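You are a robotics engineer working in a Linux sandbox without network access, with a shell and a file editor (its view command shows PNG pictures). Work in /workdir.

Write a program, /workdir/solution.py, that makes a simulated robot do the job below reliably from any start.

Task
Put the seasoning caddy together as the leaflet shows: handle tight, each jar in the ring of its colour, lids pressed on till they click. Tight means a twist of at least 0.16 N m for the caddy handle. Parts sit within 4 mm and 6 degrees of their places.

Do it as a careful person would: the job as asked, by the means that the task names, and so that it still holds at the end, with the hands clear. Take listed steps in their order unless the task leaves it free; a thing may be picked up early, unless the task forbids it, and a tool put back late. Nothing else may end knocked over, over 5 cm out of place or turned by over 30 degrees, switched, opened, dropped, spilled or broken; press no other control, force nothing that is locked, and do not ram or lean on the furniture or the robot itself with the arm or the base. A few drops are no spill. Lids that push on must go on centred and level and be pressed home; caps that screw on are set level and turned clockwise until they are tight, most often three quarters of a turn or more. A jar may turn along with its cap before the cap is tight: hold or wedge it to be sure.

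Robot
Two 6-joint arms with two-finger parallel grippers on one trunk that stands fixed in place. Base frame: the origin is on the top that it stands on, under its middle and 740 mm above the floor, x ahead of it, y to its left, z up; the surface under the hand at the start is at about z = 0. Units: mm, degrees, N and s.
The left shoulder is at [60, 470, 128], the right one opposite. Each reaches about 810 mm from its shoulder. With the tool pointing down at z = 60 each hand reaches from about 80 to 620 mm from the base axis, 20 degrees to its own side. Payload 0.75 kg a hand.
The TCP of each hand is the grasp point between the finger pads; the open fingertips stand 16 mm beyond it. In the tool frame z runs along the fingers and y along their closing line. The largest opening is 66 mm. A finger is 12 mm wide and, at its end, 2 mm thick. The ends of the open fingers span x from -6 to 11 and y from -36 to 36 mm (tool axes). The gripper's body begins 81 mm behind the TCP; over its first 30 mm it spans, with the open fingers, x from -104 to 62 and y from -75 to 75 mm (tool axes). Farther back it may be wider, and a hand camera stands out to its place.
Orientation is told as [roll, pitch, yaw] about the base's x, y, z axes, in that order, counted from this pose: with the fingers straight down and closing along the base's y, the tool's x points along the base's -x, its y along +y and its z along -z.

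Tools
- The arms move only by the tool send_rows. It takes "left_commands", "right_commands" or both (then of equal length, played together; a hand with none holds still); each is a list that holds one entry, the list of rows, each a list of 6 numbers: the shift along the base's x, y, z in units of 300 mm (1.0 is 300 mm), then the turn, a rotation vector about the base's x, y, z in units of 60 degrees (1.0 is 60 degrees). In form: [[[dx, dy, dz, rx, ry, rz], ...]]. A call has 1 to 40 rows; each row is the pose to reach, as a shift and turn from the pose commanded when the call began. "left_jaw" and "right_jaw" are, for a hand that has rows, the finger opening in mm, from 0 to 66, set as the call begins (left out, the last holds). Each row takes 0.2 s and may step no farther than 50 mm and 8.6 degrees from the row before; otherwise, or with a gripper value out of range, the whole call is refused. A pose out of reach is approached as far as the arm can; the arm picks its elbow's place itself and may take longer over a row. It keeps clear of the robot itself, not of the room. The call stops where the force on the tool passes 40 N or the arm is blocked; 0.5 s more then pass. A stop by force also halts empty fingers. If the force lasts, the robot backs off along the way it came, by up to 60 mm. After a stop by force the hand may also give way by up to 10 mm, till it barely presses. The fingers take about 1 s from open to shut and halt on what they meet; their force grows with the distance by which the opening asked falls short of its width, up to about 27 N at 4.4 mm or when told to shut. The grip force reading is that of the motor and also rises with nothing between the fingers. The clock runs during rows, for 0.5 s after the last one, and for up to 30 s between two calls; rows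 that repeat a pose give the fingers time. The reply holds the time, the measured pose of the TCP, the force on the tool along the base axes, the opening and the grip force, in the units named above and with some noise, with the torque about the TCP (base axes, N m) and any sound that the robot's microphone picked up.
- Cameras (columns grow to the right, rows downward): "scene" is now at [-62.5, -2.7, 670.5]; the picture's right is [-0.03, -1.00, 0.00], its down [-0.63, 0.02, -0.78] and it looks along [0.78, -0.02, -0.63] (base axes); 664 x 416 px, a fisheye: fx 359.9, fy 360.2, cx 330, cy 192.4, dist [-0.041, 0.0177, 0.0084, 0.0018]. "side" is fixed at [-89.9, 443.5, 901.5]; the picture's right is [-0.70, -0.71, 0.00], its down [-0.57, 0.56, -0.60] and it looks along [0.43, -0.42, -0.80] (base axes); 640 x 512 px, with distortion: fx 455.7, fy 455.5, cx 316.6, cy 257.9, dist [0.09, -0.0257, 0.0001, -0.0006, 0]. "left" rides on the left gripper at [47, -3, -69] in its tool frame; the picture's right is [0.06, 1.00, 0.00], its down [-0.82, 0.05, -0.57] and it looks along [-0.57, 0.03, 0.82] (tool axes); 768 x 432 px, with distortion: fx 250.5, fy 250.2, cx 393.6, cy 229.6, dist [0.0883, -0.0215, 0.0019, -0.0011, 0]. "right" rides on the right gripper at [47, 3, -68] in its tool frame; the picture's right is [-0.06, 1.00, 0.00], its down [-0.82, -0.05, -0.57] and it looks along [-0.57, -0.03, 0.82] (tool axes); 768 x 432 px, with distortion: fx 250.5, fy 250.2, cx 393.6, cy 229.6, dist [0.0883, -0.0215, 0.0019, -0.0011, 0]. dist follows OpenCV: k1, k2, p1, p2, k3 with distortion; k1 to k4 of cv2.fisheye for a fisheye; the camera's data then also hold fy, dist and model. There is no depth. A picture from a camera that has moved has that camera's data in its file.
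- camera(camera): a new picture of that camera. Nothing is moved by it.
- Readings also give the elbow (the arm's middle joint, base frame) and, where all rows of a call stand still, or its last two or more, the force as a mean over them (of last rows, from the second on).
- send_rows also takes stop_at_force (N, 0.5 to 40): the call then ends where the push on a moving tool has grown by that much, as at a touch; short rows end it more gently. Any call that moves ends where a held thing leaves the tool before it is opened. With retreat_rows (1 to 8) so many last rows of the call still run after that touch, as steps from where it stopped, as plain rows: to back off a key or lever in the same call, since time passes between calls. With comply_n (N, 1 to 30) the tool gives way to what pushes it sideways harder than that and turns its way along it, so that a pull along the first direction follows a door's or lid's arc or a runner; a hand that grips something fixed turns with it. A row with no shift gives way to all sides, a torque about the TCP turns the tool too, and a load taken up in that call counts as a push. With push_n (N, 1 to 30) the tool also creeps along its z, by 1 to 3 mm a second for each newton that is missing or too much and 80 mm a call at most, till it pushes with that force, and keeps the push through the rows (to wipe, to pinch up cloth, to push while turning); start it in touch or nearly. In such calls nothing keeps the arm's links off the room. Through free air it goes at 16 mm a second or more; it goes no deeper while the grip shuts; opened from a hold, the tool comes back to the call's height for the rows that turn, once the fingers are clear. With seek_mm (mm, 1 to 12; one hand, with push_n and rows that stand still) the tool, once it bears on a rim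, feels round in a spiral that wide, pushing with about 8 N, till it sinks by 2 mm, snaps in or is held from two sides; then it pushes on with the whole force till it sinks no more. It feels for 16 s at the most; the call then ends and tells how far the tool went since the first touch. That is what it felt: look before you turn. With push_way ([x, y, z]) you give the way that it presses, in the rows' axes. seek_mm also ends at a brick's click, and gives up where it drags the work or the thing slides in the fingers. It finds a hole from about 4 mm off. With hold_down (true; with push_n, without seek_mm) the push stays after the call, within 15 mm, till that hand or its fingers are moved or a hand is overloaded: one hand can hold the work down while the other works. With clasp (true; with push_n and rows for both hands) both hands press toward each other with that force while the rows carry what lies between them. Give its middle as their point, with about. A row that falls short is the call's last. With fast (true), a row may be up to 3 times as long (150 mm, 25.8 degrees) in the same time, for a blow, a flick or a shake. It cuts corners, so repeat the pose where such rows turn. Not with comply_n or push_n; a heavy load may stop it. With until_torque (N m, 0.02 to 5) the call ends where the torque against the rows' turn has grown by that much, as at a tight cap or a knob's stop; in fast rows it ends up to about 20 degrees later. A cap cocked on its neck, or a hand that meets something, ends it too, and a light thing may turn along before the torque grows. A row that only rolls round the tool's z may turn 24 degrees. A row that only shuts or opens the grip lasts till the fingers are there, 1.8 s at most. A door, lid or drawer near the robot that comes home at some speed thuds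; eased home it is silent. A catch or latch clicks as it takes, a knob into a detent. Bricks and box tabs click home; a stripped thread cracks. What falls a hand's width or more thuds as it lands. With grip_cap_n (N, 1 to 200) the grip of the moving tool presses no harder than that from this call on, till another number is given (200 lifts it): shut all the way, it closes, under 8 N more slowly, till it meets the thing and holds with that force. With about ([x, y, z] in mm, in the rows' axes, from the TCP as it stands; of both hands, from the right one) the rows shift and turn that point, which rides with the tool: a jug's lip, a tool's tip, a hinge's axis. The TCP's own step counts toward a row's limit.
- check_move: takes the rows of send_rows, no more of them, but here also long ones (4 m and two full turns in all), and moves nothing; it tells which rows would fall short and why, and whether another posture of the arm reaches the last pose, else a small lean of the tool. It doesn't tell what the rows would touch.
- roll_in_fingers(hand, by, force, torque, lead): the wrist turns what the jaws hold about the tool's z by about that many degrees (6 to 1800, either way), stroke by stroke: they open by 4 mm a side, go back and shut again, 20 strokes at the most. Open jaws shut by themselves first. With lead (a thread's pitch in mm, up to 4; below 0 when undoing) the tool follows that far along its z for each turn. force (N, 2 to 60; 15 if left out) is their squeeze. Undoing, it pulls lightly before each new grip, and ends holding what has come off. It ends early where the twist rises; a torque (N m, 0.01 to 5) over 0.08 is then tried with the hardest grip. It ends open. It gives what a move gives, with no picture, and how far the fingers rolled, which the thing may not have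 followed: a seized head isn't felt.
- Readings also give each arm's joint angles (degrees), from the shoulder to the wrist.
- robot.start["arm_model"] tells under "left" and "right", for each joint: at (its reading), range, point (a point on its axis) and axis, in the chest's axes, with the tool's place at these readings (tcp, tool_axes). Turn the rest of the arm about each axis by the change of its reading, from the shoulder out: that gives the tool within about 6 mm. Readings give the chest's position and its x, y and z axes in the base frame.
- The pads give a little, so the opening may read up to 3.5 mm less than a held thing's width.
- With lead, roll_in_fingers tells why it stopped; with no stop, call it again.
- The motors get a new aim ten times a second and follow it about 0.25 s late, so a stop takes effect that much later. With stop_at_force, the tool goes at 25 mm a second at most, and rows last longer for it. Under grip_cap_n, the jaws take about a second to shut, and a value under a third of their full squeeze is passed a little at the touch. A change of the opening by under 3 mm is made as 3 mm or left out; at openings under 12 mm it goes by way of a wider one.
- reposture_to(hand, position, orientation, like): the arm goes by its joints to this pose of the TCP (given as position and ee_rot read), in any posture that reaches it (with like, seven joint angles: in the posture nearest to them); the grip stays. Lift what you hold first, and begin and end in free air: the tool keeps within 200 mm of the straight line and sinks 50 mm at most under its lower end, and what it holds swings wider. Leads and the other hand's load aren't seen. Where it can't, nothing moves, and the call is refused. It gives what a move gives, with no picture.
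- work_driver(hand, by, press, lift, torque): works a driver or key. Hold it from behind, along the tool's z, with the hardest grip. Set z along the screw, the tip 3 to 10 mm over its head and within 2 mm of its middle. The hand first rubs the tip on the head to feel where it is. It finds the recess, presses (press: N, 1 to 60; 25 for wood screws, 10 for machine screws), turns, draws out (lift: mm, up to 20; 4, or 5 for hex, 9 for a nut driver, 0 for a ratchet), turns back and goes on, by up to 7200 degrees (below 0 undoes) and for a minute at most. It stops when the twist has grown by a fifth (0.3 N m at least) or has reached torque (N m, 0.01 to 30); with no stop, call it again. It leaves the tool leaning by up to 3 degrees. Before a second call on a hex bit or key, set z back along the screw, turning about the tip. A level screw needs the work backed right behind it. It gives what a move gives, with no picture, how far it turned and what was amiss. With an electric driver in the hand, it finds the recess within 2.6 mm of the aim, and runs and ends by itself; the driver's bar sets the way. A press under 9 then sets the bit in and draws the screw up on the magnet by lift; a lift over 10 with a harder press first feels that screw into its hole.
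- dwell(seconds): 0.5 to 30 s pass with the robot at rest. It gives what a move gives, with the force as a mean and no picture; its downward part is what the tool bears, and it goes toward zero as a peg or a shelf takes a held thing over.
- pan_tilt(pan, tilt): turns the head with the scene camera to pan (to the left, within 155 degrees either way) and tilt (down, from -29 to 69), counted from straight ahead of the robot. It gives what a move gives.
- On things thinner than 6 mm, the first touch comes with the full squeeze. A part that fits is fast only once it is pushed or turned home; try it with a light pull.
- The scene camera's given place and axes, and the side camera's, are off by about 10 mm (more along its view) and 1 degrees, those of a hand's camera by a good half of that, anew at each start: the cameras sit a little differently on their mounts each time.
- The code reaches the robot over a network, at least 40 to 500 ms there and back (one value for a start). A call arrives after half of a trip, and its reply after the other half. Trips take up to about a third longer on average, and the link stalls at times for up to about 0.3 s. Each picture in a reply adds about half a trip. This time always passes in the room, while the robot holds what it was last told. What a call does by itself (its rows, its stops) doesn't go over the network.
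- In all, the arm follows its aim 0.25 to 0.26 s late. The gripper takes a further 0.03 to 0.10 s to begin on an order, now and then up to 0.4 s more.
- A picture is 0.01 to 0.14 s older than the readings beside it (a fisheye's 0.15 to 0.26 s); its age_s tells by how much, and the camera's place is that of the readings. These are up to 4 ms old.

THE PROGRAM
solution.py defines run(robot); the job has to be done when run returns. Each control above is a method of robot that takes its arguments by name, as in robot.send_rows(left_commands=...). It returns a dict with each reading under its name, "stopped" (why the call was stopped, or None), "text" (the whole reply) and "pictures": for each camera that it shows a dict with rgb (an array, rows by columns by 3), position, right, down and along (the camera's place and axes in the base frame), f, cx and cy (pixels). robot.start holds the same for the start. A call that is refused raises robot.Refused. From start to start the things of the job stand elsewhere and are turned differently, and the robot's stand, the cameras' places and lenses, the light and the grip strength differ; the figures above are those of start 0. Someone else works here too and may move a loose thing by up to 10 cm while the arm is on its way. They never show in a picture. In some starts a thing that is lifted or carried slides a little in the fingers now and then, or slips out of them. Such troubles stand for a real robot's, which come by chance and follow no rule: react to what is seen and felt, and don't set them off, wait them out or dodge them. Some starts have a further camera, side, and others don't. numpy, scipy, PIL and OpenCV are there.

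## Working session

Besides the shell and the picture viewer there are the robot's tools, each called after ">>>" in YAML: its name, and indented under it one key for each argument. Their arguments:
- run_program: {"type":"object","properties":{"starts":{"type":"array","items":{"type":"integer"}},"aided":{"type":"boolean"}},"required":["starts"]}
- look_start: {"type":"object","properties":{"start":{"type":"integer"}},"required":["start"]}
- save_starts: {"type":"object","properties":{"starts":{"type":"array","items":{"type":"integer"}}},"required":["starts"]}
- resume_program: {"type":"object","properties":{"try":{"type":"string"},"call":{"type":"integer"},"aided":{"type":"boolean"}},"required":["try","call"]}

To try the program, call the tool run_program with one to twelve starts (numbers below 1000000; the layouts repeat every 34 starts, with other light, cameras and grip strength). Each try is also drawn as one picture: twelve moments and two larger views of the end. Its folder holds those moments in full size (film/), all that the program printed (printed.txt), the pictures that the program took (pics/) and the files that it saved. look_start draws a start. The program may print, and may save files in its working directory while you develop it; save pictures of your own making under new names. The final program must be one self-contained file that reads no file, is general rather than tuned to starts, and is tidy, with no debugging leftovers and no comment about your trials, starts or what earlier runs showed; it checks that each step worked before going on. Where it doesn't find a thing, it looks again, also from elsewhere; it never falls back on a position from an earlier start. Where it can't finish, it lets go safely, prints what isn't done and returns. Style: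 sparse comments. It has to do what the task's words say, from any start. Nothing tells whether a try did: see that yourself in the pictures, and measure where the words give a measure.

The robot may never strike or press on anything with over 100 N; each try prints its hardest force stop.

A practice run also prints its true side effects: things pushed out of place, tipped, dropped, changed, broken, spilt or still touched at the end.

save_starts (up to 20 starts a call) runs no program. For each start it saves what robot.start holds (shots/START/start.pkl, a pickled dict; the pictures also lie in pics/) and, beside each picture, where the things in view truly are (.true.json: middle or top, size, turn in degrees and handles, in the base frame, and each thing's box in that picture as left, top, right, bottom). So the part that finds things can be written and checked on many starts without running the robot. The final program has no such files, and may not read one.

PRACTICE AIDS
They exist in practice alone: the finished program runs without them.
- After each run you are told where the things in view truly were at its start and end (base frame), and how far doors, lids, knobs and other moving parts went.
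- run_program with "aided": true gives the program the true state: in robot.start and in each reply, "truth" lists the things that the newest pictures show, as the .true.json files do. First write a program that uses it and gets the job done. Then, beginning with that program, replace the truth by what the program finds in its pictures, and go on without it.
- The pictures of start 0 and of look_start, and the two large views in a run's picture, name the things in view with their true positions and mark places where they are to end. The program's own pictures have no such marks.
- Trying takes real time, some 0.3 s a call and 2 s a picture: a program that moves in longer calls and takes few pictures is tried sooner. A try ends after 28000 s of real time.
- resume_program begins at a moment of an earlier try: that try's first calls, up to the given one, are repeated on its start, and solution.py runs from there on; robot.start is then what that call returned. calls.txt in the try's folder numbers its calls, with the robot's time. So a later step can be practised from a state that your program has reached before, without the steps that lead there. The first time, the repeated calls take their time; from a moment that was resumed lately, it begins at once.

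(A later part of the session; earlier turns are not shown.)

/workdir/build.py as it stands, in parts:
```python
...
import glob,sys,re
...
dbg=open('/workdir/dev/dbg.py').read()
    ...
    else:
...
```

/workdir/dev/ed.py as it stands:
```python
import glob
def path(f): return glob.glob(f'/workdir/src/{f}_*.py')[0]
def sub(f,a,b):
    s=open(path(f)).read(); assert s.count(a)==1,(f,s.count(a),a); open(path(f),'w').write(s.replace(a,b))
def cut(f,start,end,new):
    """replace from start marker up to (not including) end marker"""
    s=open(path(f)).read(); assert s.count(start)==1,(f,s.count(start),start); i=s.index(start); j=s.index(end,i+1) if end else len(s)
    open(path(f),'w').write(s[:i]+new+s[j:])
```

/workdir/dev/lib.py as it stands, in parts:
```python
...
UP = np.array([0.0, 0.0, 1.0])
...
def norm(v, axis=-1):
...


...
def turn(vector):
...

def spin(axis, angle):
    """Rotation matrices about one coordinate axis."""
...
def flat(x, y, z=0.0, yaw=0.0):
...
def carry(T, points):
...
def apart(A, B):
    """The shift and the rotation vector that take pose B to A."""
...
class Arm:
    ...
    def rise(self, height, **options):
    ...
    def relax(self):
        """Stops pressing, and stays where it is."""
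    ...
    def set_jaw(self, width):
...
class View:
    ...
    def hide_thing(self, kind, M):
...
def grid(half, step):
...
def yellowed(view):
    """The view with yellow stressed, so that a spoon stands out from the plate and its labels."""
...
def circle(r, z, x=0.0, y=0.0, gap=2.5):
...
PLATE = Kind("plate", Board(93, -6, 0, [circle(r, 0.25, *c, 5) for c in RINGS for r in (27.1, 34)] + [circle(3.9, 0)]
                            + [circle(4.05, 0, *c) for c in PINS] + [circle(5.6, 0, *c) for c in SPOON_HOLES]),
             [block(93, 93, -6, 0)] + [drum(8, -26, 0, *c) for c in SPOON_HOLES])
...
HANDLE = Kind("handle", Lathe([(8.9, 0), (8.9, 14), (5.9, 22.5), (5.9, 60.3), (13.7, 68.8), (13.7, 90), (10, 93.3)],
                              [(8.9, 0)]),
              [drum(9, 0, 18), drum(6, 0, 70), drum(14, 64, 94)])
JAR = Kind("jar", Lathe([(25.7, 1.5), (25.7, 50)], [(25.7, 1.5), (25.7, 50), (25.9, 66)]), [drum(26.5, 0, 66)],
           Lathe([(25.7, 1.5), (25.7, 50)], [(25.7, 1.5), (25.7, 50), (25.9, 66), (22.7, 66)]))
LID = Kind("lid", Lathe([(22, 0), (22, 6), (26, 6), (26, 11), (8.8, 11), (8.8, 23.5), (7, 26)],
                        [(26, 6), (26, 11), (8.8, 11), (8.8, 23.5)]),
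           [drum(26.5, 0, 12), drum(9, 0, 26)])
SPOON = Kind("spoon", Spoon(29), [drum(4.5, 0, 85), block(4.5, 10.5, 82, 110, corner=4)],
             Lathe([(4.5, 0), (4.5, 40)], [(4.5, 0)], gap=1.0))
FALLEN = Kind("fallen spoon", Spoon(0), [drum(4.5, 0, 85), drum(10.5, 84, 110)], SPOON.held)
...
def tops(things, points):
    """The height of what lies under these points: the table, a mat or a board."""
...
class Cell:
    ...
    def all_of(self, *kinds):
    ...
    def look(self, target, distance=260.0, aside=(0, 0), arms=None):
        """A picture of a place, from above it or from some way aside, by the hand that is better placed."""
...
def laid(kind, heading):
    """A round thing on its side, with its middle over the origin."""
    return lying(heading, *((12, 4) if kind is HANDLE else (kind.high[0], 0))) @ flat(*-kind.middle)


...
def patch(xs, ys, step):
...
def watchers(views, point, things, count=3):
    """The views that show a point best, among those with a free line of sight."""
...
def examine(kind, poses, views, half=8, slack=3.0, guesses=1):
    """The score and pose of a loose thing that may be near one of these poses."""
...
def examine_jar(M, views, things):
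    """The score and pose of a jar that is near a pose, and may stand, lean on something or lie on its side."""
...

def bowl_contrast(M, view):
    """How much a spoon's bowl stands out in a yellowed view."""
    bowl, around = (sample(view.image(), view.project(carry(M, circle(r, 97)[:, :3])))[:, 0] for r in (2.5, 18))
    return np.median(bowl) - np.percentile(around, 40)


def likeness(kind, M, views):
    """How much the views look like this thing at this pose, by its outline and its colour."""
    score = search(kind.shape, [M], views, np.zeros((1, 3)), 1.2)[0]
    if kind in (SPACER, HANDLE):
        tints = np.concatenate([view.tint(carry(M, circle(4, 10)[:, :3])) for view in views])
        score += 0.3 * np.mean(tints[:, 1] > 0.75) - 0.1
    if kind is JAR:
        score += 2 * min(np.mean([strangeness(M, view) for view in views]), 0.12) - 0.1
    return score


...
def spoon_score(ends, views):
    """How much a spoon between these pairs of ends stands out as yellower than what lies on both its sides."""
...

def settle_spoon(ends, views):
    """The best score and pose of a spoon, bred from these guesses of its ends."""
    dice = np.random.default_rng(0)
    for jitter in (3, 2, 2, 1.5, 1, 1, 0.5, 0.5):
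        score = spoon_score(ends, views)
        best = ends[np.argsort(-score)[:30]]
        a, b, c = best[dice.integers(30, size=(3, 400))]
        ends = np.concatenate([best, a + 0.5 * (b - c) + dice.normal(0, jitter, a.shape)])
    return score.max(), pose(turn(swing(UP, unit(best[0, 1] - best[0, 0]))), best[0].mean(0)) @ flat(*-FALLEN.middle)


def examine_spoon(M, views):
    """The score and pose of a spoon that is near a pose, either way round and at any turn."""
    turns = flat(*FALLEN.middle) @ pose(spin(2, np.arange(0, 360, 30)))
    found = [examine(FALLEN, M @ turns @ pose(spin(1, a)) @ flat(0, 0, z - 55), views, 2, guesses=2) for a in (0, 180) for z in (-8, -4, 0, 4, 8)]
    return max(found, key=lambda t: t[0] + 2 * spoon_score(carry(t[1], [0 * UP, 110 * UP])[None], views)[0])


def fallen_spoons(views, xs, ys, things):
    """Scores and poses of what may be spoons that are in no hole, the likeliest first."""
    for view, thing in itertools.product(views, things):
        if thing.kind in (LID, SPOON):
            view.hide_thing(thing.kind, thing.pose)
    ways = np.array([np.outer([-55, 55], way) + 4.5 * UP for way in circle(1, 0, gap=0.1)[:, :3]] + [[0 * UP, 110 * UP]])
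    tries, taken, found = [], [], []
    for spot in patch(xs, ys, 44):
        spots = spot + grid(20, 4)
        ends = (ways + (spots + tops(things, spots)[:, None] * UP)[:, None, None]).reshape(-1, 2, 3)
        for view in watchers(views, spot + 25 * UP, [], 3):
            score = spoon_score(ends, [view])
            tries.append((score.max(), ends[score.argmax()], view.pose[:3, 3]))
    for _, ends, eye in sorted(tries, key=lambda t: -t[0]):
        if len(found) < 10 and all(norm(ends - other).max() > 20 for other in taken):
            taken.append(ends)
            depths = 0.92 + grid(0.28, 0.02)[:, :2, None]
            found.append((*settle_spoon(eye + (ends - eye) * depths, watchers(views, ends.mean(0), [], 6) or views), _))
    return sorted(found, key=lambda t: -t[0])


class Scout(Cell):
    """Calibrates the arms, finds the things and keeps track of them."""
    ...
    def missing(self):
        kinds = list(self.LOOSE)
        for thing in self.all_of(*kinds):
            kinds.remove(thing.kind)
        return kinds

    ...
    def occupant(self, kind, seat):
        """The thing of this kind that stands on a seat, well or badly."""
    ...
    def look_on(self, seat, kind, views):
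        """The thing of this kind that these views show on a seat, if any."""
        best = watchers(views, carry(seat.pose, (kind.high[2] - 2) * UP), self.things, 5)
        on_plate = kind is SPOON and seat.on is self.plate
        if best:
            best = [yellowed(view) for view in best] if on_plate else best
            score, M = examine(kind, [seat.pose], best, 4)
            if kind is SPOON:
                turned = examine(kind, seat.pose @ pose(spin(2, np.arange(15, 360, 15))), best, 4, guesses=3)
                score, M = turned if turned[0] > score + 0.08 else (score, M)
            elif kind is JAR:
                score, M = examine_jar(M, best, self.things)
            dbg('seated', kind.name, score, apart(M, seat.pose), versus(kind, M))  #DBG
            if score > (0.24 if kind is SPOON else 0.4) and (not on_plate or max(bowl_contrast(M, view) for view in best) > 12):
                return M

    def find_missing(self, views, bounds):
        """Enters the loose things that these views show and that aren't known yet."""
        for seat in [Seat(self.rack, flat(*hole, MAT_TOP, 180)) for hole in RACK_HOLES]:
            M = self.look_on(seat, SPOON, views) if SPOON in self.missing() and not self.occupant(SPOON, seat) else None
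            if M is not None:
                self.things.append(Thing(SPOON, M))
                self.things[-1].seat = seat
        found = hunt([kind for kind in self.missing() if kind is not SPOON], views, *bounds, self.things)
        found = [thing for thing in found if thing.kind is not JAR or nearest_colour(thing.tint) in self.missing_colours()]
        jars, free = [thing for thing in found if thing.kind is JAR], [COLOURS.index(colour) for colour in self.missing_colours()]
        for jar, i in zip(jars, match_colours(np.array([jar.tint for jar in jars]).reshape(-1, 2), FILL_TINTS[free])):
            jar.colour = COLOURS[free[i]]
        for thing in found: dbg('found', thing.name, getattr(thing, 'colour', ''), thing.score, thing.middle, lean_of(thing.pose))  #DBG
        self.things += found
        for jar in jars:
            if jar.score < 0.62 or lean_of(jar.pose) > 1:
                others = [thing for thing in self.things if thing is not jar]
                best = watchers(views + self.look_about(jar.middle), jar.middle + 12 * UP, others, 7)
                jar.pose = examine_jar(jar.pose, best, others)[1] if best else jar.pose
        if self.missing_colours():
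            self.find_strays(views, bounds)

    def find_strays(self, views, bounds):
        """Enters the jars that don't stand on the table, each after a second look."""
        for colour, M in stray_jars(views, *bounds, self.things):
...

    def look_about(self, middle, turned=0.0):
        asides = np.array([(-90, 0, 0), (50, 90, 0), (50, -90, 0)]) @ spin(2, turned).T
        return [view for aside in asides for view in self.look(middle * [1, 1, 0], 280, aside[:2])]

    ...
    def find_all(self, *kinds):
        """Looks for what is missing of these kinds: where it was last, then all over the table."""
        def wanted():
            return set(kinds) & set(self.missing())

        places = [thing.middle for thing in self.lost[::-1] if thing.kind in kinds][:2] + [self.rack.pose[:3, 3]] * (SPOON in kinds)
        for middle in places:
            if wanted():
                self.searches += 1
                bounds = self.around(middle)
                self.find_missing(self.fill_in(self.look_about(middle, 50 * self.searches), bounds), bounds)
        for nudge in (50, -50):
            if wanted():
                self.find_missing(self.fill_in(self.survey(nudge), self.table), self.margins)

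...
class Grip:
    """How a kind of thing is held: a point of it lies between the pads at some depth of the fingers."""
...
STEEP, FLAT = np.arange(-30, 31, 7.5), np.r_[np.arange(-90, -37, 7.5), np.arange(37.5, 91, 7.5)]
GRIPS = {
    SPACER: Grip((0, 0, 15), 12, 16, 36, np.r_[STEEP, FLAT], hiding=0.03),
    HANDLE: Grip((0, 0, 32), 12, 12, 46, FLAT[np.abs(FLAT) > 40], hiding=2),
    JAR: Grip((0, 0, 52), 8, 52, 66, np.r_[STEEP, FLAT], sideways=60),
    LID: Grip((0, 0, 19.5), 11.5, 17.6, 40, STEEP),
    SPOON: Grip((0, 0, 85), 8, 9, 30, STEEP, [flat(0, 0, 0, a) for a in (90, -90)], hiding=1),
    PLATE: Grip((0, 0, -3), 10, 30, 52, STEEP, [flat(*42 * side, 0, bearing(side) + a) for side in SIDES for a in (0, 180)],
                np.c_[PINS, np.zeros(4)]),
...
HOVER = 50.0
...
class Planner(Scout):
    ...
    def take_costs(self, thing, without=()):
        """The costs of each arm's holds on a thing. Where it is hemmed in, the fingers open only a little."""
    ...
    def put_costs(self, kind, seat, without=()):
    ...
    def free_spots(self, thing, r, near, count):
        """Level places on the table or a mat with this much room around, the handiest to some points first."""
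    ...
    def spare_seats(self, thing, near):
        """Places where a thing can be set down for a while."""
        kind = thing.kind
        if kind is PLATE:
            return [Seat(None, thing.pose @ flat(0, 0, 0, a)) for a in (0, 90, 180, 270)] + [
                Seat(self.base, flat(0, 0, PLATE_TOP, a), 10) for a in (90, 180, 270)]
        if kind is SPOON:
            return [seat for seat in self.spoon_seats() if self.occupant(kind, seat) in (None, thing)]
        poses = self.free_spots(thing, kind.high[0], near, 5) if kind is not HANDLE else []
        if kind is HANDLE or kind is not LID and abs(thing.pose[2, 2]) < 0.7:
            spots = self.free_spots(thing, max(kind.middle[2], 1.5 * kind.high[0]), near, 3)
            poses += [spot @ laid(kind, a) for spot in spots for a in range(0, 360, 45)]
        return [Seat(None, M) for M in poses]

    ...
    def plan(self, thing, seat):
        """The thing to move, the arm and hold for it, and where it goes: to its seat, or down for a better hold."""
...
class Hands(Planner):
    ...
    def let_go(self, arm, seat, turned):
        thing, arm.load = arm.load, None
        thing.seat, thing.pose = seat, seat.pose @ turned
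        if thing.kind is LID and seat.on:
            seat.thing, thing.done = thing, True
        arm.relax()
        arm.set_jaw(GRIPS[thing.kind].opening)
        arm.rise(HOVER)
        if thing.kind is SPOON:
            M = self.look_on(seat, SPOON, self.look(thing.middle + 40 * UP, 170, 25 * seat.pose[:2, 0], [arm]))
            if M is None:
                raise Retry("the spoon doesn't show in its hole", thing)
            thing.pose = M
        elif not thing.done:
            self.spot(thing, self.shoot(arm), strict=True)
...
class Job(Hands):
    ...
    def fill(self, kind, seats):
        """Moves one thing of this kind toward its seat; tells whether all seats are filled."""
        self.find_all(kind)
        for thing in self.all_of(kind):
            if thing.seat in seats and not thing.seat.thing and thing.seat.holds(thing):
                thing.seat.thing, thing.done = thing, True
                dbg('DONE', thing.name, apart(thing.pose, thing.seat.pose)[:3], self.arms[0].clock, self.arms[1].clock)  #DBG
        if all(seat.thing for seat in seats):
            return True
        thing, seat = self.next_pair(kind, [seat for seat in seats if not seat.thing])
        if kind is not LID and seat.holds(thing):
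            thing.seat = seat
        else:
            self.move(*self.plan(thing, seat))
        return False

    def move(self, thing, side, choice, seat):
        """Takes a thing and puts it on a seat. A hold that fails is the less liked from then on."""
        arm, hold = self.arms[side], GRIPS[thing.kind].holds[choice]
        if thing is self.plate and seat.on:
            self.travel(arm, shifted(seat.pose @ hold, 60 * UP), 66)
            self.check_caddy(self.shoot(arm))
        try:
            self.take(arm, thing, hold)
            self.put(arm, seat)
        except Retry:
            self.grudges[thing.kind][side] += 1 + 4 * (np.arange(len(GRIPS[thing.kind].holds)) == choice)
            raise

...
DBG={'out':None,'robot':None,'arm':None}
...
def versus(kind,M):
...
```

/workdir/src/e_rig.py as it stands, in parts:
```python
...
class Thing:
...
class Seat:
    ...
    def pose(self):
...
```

```bash
cd /workdir && cat > dev/e49.py <<'E'
from ed import *
cut('h','def bowl_contrast(','def likeness(','')
sub('h','''def settle_spoon(''','''def spoon_merit(M, views):
    return spoon_score(carry(M, [0 * UP, 110 * UP])[None], views)[0]


def settle_spoon(''')
cut('h','def examine_spoon(','def fallen_spoons(','''def examine_spoon(M, views):
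    """The score and pose of a spoon that is near a pose, either way round and at any turn."""
    turns, shown = M @ flat(*FALLEN.middle) @ pose(spin(2, np.arange(0, 360, 30))), [yellowed(view) for view in views]
    found = [examine(FALLEN, turns @ pose(spin(1, a)) @ flat(0, 0, z - 55), shown, 2, guesses=2) for a in (0, 180) for z in range(-8, 9, 4)]
    return max(((score + spoon_merit(M, views), M) for score, M in found), key=lambda t: t[0])


''')
cut('h','def fallen_spoons(',None,'''def fallen_spoons(views, xs, ys, things):
    """Scores and poses of what may be spoons that are in no hole, the likeliest first."""
    for view, thing in itertools.product(views, things):
        if thing.kind in (LID, SPOON, FALLEN):
            view.hide_thing(thing.kind, thing.pose)
    ways = np.array([np.outer([-55, 55], way) + 4.5 * UP for way in circle(1, 0, gap=0.1)[:, :3]] + [np.outer([z, z + 110], UP) for z in (0, 27)])
    tries, taken, found = [], [], []
    for spot in patch(xs, ys, 44):
        spots = spot + grid(20, 4)
        ends = (ways + (spots + tops(things, spots)[:, None] * UP)[:, None, None]).reshape(-1, 2, 3)
        for view in watchers(views, spot + 25 * UP, [], 3):
            score = spoon_score(ends, [view])
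            tries.append((score.max(), ends[score.argmax()], view.pose[:3, 3]))
    for _, ends, eye in sorted(tries, key=lambda t: -t[0]):
        if len(found) < 10 and all(norm(ends - other).max() > 20 for other in taken):
            taken.append(ends)
            depths = 0.92 + grid(0.28, 0.02)[:, :2, None]
            found.append(settle_spoon(eye + (ends - eye) * depths, watchers(views, ends.mean(0), [], 6) or views))
    return sorted(found, key=lambda t: -t[0])


''')
sub('i','''        for thing in self.all_of(*kinds):
            kinds.remove(thing.kind)
''','''        for thing in self.all_of(FALLEN, *kinds):
            kinds.remove(SPOON if thing.kind is FALLEN else thing.kind)
''')
cut('i','''            best = [yellowed(view) for view in best] if on_plate else best''','    def find_missing(','''            shown = [yellowed(view) for view in best] if on_plate else best
            score, M = examine(kind, [seat.pose], shown, 4)
            if kind is SPOON:
                turned = examine(kind, seat.pose @ pose(spin(2, np.arange(15, 360, 15))), shown, 4, guesses=3)
                score, M = turned if turned[0] > score + 0.08 else (score, M)
            elif kind is JAR:
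                score, M = examine_jar(M, best, self.things)
            dbg('seated', kind.name, score, on_plate and spoon_merit(M, best), apart(M, seat.pose), versus(kind, M))  #DBG
            if score + spoon_merit(M, best) > 0.5 if on_plate else score > (0.24 if kind is SPOON else 0.4):
                return M

''')
sub('i','''            self.find_strays(views, bounds)
''','''            self.find_strays(views, bounds)
        if SPOON in self.missing() and any(thing.kind in (SPOON, FALLEN) for thing in self.lost):
            self.find_fallen(views, bounds)
''')
sub('i','''    def look_about(''','''    def find_fallen(self, views, bounds):
        """Enters a spoon that is in no hole, after a second look."""
        for score, M in fallen_spoons(views, *bounds, self.things)[:3]:
            middle = carry(M, FALLEN.middle)
            fresh = self.look_about(middle) if score > 0.55 else []
            guesses = fallen_spoons(fresh + views, *(middle[:2, None] + [-22, 22]), self.things)[:2] if fresh else []
            found = [examine_spoon(M, best) for _, M in guesses
                     for best in [watchers(fresh + views, carry(M, FALLEN.middle), self.things, 4)] if len(best) > 1]
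            dbg('fallen?', score, middle, *[x for s, M in found for x in ('|', s, carry(M, FALLEN.middle), versus(FALLEN, M))])  #DBG
            score, M = max(found, key=lambda t: t[0], default=(0, None))
            if score > 1.05:
                return self.things.append(Thing(FALLEN, M))

    def look_about(''')
sub('i','''        places = [thing.middle for thing in self.lost[::-1] if thing.kind in kinds][:2] +''','''        places = [thing.middle for thing in self.lost[::-1] if (SPOON if thing.kind is FALLEN else thing.kind) in kinds][:2]
        places +=''')
sub('j','''    PLATE: Grip(''','''    FALLEN: Grip((0, 0, 55), 13, 9, 32, FLAT[np.abs(FLAT) > 40], hiding=2),
    PLATE: Grip(''')
sub('j','''        poses = self.free_spots(thing, kind.high[0], near, 5) if kind is not HANDLE else []
        if kind is HANDLE or kind is not LID and abs(thing.pose[2, 2]) < 0.7:''','''        poses = self.free_spots(thing, kind.high[0], near, 5) if kind not in (HANDLE, FALLEN) else []
        if kind in (HANDLE, FALLEN) or kind is not LID and abs(thing.pose[2, 2]) < 0.7:''')
sub('h','''*((12, 4) if kind is HANDLE else (kind.high[0], 0)))''','''*{HANDLE: (12, 4), FALLEN: (4.5, 0)}.get(kind, (kind.high[0], 0)))''')
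sub('j','''        if thing.kind is LID and seat.on:
            seat.thing, thing.done = thing, True
        arm.relax()
        arm.set_jaw(GRIPS[thing.kind].opening)
        arm.rise(HOVER)
''','''        if thing.kind is LID and seat.on:
            seat.thing, thing.done = thing, True
        arm.relax()
        arm.set_jaw(GRIPS[thing.kind].opening)
        arm.rise(HOVER)
        if thing.kind is FALLEN and seat.on:
            thing.kind = SPOON
''')
sub('k','''        if all(seat.thing for seat in seats):
            return True
''','''        if all(seat.thing for seat in seats):
            return True
        if kind is SPOON and self.all_of(FALLEN):
            return self.retrieve(self.all_of(FALLEN)[0], [seat for seat in seats if not self.occupant(kind, seat)])
''')
sub('k','''    def move(self, thing''','''    def retrieve(self, thing, seats):
        """Moves a fallen spoon toward the handiest of these holes."""
        takes = self.take_costs(thing)
        costs = [self.put_costs(FALLEN, seat, [thing]) for seat in seats]
        self.move(*self.plan(thing, seats[np.argmin([min((takes + puts).min(), 100 + puts.min()) for puts in costs])]))

    def move(self, thing''')
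E
cd dev && python3 e49.py && cd .. && python3 build.py && cat src/e_rig.py | sed -n 1,45p
```

```text
# ---------------------------------------------------------------- things, and the calibration on them

class Thing:
    def __init__(self, kind, pose):
        self.kind, self.pose, self.name = kind, pose, kind.name
        self.done, self.seat, self.colour, self.tint, self.mark, self.score = False, None, None, None, None, 0.0

    @property
    def middle(self):
        return carry(self.pose, self.kind.middle)


class Seat:
    """A place for a thing on another, or on the table. The thing enters it from some height on, if it is within the play."""

    def __init__(self, on, local, entry=0.0, play=1.5, colour=None):
        self.on, self.local, self.entry, self.play = on, local, entry, play
        self.colour, self.thing = colour, None

    @property
    def pose(self):
        return self.on.pose @ self.local if self.on else self.local

    def holds(self, thing):
        """Whether a thing sits here as it should."""
        kind, M = thing.kind, inverse(self.pose) @ thing.pose
        off = carry(M, kind.middle) - kind.middle
        lean = abs(wrap(lean_of(M), 180 if kind is SPACER else 360))
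        turned = abs(yaw_of(M)) > {PLATE: 10, SPOON: 4}.get(kind, 180)
        return norm(off[:2]) < 4.5 and abs(off[2]) < 6 and lean < 8 and not turned and self.colour in (None, thing.colour)


class Rig:
    """Calibrates the arms on sightings of level things that stand still."""

    FLOOR = np.diag([0.15, 0.15, 0.15, 0.05, 0.05, 0.05]) ** 2

    def __init__(self, arms):
        self.arms, self.marks, self.heights, self.sightings = arms, [], [], {}
        self.strain = None  # how badly each sighting fits

    def mark(self, M):
        self.marks.append(np.r_[M[:3, 3], yaw_of(M)])
        self.heights.append(M[2, 3])
        return len(self.marks) - 1
```

```bash
cd /workdir && ls && wc -l src/*
```

```text
build.py
dev
final_031.py
final_043.py
mk.py
pics
runs
shots
solution.py
src
src_bak_023
src_bak_025
src_bak_026
src_bak_029
src_bak_036
src_bak_041
src_bak_043
start0
view
   124 src/a_geom.py
   216 src/b_arm.py
   238 src/c_view.py
   184 src/d_shapes.py
    82 src/e_rig.py
    62 src/f_room.py
   131 src/g_cell.py
   286 src/h_find.py
   318 src/i_scout.py
   357 src/j_hands.py
   194 src/k_job.py
  2192 total
```

```bash
cd /workdir && cat src/k_job*
```

```text
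# ---------------------------------------------------------------- the job

TIGHT = 0.18  # N m, with a margin


class Job(Hands):
    def __init__(self, robot):
        super().__init__(robot)
        self.twist, self.grudges = 0.0, {kind: np.zeros((2, len(grip.holds))) for kind, grip in GRIPS.items()}
        self.kept = {}  #DBG

    def insist(self, step, tries):
        """Repeats a step till it tells that it is through, and mends what goes wrong."""
        trouble, faults = None, 0
        for _ in range(tries):
            try:
                if trouble:
                    self.recover(trouble.doubted)
                trouble = None
                checkpoint(self)  #DBG
                if step():
                    return
            except Retry as why:
                dbg('RETRY', why)  #DBG
                trouble, faults = why, faults + 1
                if faults > 7:
                    break
        raise GiveUp(trouble or "too many tries")

    def fill(self, kind, seats):
        """Moves one thing of this kind toward its seat; tells whether all seats are filled."""
        self.find_all(kind)
        for thing in self.all_of(kind):
            if thing.seat in seats and not thing.seat.thing and thing.seat.holds(thing):
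                thing.seat.thing, thing.done = thing, True
                dbg('DONE', thing.name, apart(thing.pose, thing.seat.pose)[:3], self.arms[0].clock, self.arms[1].clock)  #DBG
        if all(seat.thing for seat in seats):
            return True
        if kind is SPOON and self.all_of(FALLEN):
            return self.retrieve(self.all_of(FALLEN)[0], [seat for seat in seats if not self.occupant(kind, seat)])
        thing, seat = self.next_pair(kind, [seat for seat in seats if not seat.thing])
        if kind is not LID and seat.holds(thing):
            thing.seat = seat
        else:
            self.move(*self.plan(thing, seat))
        return False

    def retrieve(self, thing, seats):
        """Moves a fallen spoon toward the handiest of these holes."""
        takes = self.take_costs(thing)
        costs = [self.put_costs(FALLEN, seat, [thing]) for seat in seats]
        self.move(*self.plan(thing, seats[np.argmin([min((takes + puts).min(), 100 + puts.min()) for puts in costs])]))

    def move(self, thing, side, choice, seat):
        """Takes a thing and puts it on a seat. A hold that fails is the less liked from then on."""
        arm, hold = self.arms[side], GRIPS[thing.kind].holds[choice]
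        if thing is self.plate and seat.on:
            self.travel(arm, shifted(seat.pose @ hold, 60 * UP), 66)
            self.check_caddy(self.shoot(arm))
        try:
            self.take(arm, thing, hold)
            self.put(arm, seat)
        except Retry:
            self.grudges[thing.kind][side] += 1 + 4 * (np.arange(len(GRIPS[thing.kind].holds)) == choice)
            raise

    def next_pair(self, kind, seats):
        """The seat that is hardest to fill, and the handiest thing for it."""
        things = [thing for thing in self.all_of(kind) if not thing.done]
        takes = [self.take_costs(thing) for thing in things]
        pairs = []
        for seat in seats:
            puts, occupant = self.put_costs(kind, seat, things), self.occupant(kind, seat)
            options = [(min((take + puts).min(), 14 + take.min() + puts.min(), 999), i) for i, take in enumerate(takes)
                       if seat.colour in (None, things[i].colour) and occupant in (None, things[i])]
            if options:
                cost, i = min(options)
                pairs.append((np.mean([min(option[0], 60) for option in options]) if cost < 999 else -1, things[i], seat))
        if not pairs:
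            raise Retry("a " + kind.name + " is missing")
        return max(pairs, key=lambda pair: pair[0])[1:]

    def set_down(self, arm):
        """Puts the load on one of the handiest spare places."""
        thing = arm.load
        seats = self.spare_seats(thing, [arm.shoulder])
        costs = [self.costs(arm, thing.kind, seat.pose, [thing], inverse(arm.grip)[None]).min() + 50 * (seat.on is self.base)
                 for seat in seats]
        for seat in [seats[i] for i in np.argsort(costs) if np.isfinite(costs[i])][:3]:
            try:
                return self.put(arm, seat)
            except Retry:
                if not arm.load:
                    raise
        raise Retry("there is no room to set down the " + thing.name)

    def lay_down(self, arm):
        """Lowers a load where it is, till it bears, and lets go of it."""
        idle = arm.force[2]
        while arm.load:
            arm.sink(6)
            if arm.force[2] > idle + 8 or self.room(arm, arm.tool[None], self.balls(arm, arm.width))[0] < -8:
                arm.load = None
                self.free_hand(arm)

    def free_hand(self, arm):
        if arm.load:
            arm.relax()
            arm.set_jaw(0)
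            self.feel_load(arm)
            self.set_down(arm)
        elif not arm.parked:
            arm.relax()
            arm.set_jaw(max(arm.width, 20) + 10)
            arm.rise(40)

    def recover(self, doubted):
        for arm in self.arms:
            self.free_hand(arm)
        if doubted in (self.plate, self.base):
            self.find_large(doubted)
        elif doubted in self.things:
            self.find_again(doubted)

    def tighten(self):
        """Screws the handle down stroke by stroke, bearing on it so that the base stays; tells whether it is tight."""
        handle, hold = self.all_of(HANDLE)[0], pose(DOWNWARD, 86 * UP)
        arm = min(self.arms, key=lambda arm: self.costs(arm, HANDLE, handle.pose, [handle], hold[None]).min())
        self.reach_for(arm, handle, hold)
        arm.roll_to(-164)
        friction = np.mean([arm.roll_to(angle) for angle in range(-159, -143, 3)])
        for _ in range(9):
            self.shut(arm, handle, 27.5)
            arm.sink(1.5)
            twist = 0.0
            while arm.meant[5] < 136 and twist < 0.5 * TIGHT:
                if arm.roll_to(arm.meant[5] + 16) - friction > 0.6 * TIGHT:
                    twist = np.mean([arm.roll_to(arm.meant[5] + 2) for _ in range(6)][1:]) - friction
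                    dbg('  twist', arm.q[5], friction, twist, arm.force)  #DBG
            arm.set_jaw(46)
            arm.sink(-0.8)
            sure, self.twist = twist > 1.4 * TIGHT or self.twist >= TIGHT, max(self.twist, twist)
            self.check_caddy(self.shoot(arm))
            if sure:
                break
            arm.roll_to(-144)
        arm.rise(HOVER)
        handle.pose = self.base.pose @ flat(0, 0, PLATE_TOP)
        return self.twist >= TIGHT

    def steps(self):
        """The leaflet's steps: a kind of thing and its seats."""
        yield SPACER, [Seat(self.base, flat(*pin, BOARD_TOP), 36) for pin in PINS]
        yield PLATE, [Seat(self.base, flat(0, 0, PLATE_TOP), 10, 1.2)]
        yield HANDLE, [Seat(self.base, flat(0, 0, PLATE_TOP + 4), 8, 1.3)]
        yield JAR, [Seat(self.plate, flat(*ring, -WELL), WELL, 1.5, colour) for colour, ring in self.rings.items()]
        yield LID, [Seat(jar, flat(0, 0, 63), 3.5) for jar in self.all_of(JAR)]
        yield SPOON, self.spoon_seats()

    def work(self):
        """Takes the steps in their order, and goes back to an earlier one that has come undone."""
        steps = []
        for kind, seats in self.steps():
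            seats = self.kept.setdefault(kind, seats)  #DBG
            steps.append((kind, seats))
            self.insist(lambda: all(self.fill(*step) for step in steps), 10 + 4 * len(seats))
            if kind is HANDLE:
                if self.twist >= TIGHT: continue  #DBG
                self.insist(self.tighten, 3)

    def wind_up(self):
        """Frees the hands, takes them out of the way and tells what isn't done."""
        for step, arm in itertools.product((self.free_hand, self.lay_down, self.park), self.arms):
            try:
                step(arm)
            except Retry as why:
                print(f"The {arm.side} hand: {why}")
        for kind in (SPACER, PLATE, HANDLE, JAR, LID, SPOON):
            short = max(self.LOOSE.count(kind), 1) - sum(thing.done for thing in self.all_of(kind))
            if short:
                print(f"Not done: {short} x {kind.name}")
        if self.twist < TIGHT:
            print("Not done: the handle isn't tight")


def run(robot):
    job = Job(robot)
    try:
        job.take_stock()
        job.work()
    except (GiveUp, Retry) as why:
        print("Can't go on:", why)
    finally:
        job.wind_up()
```

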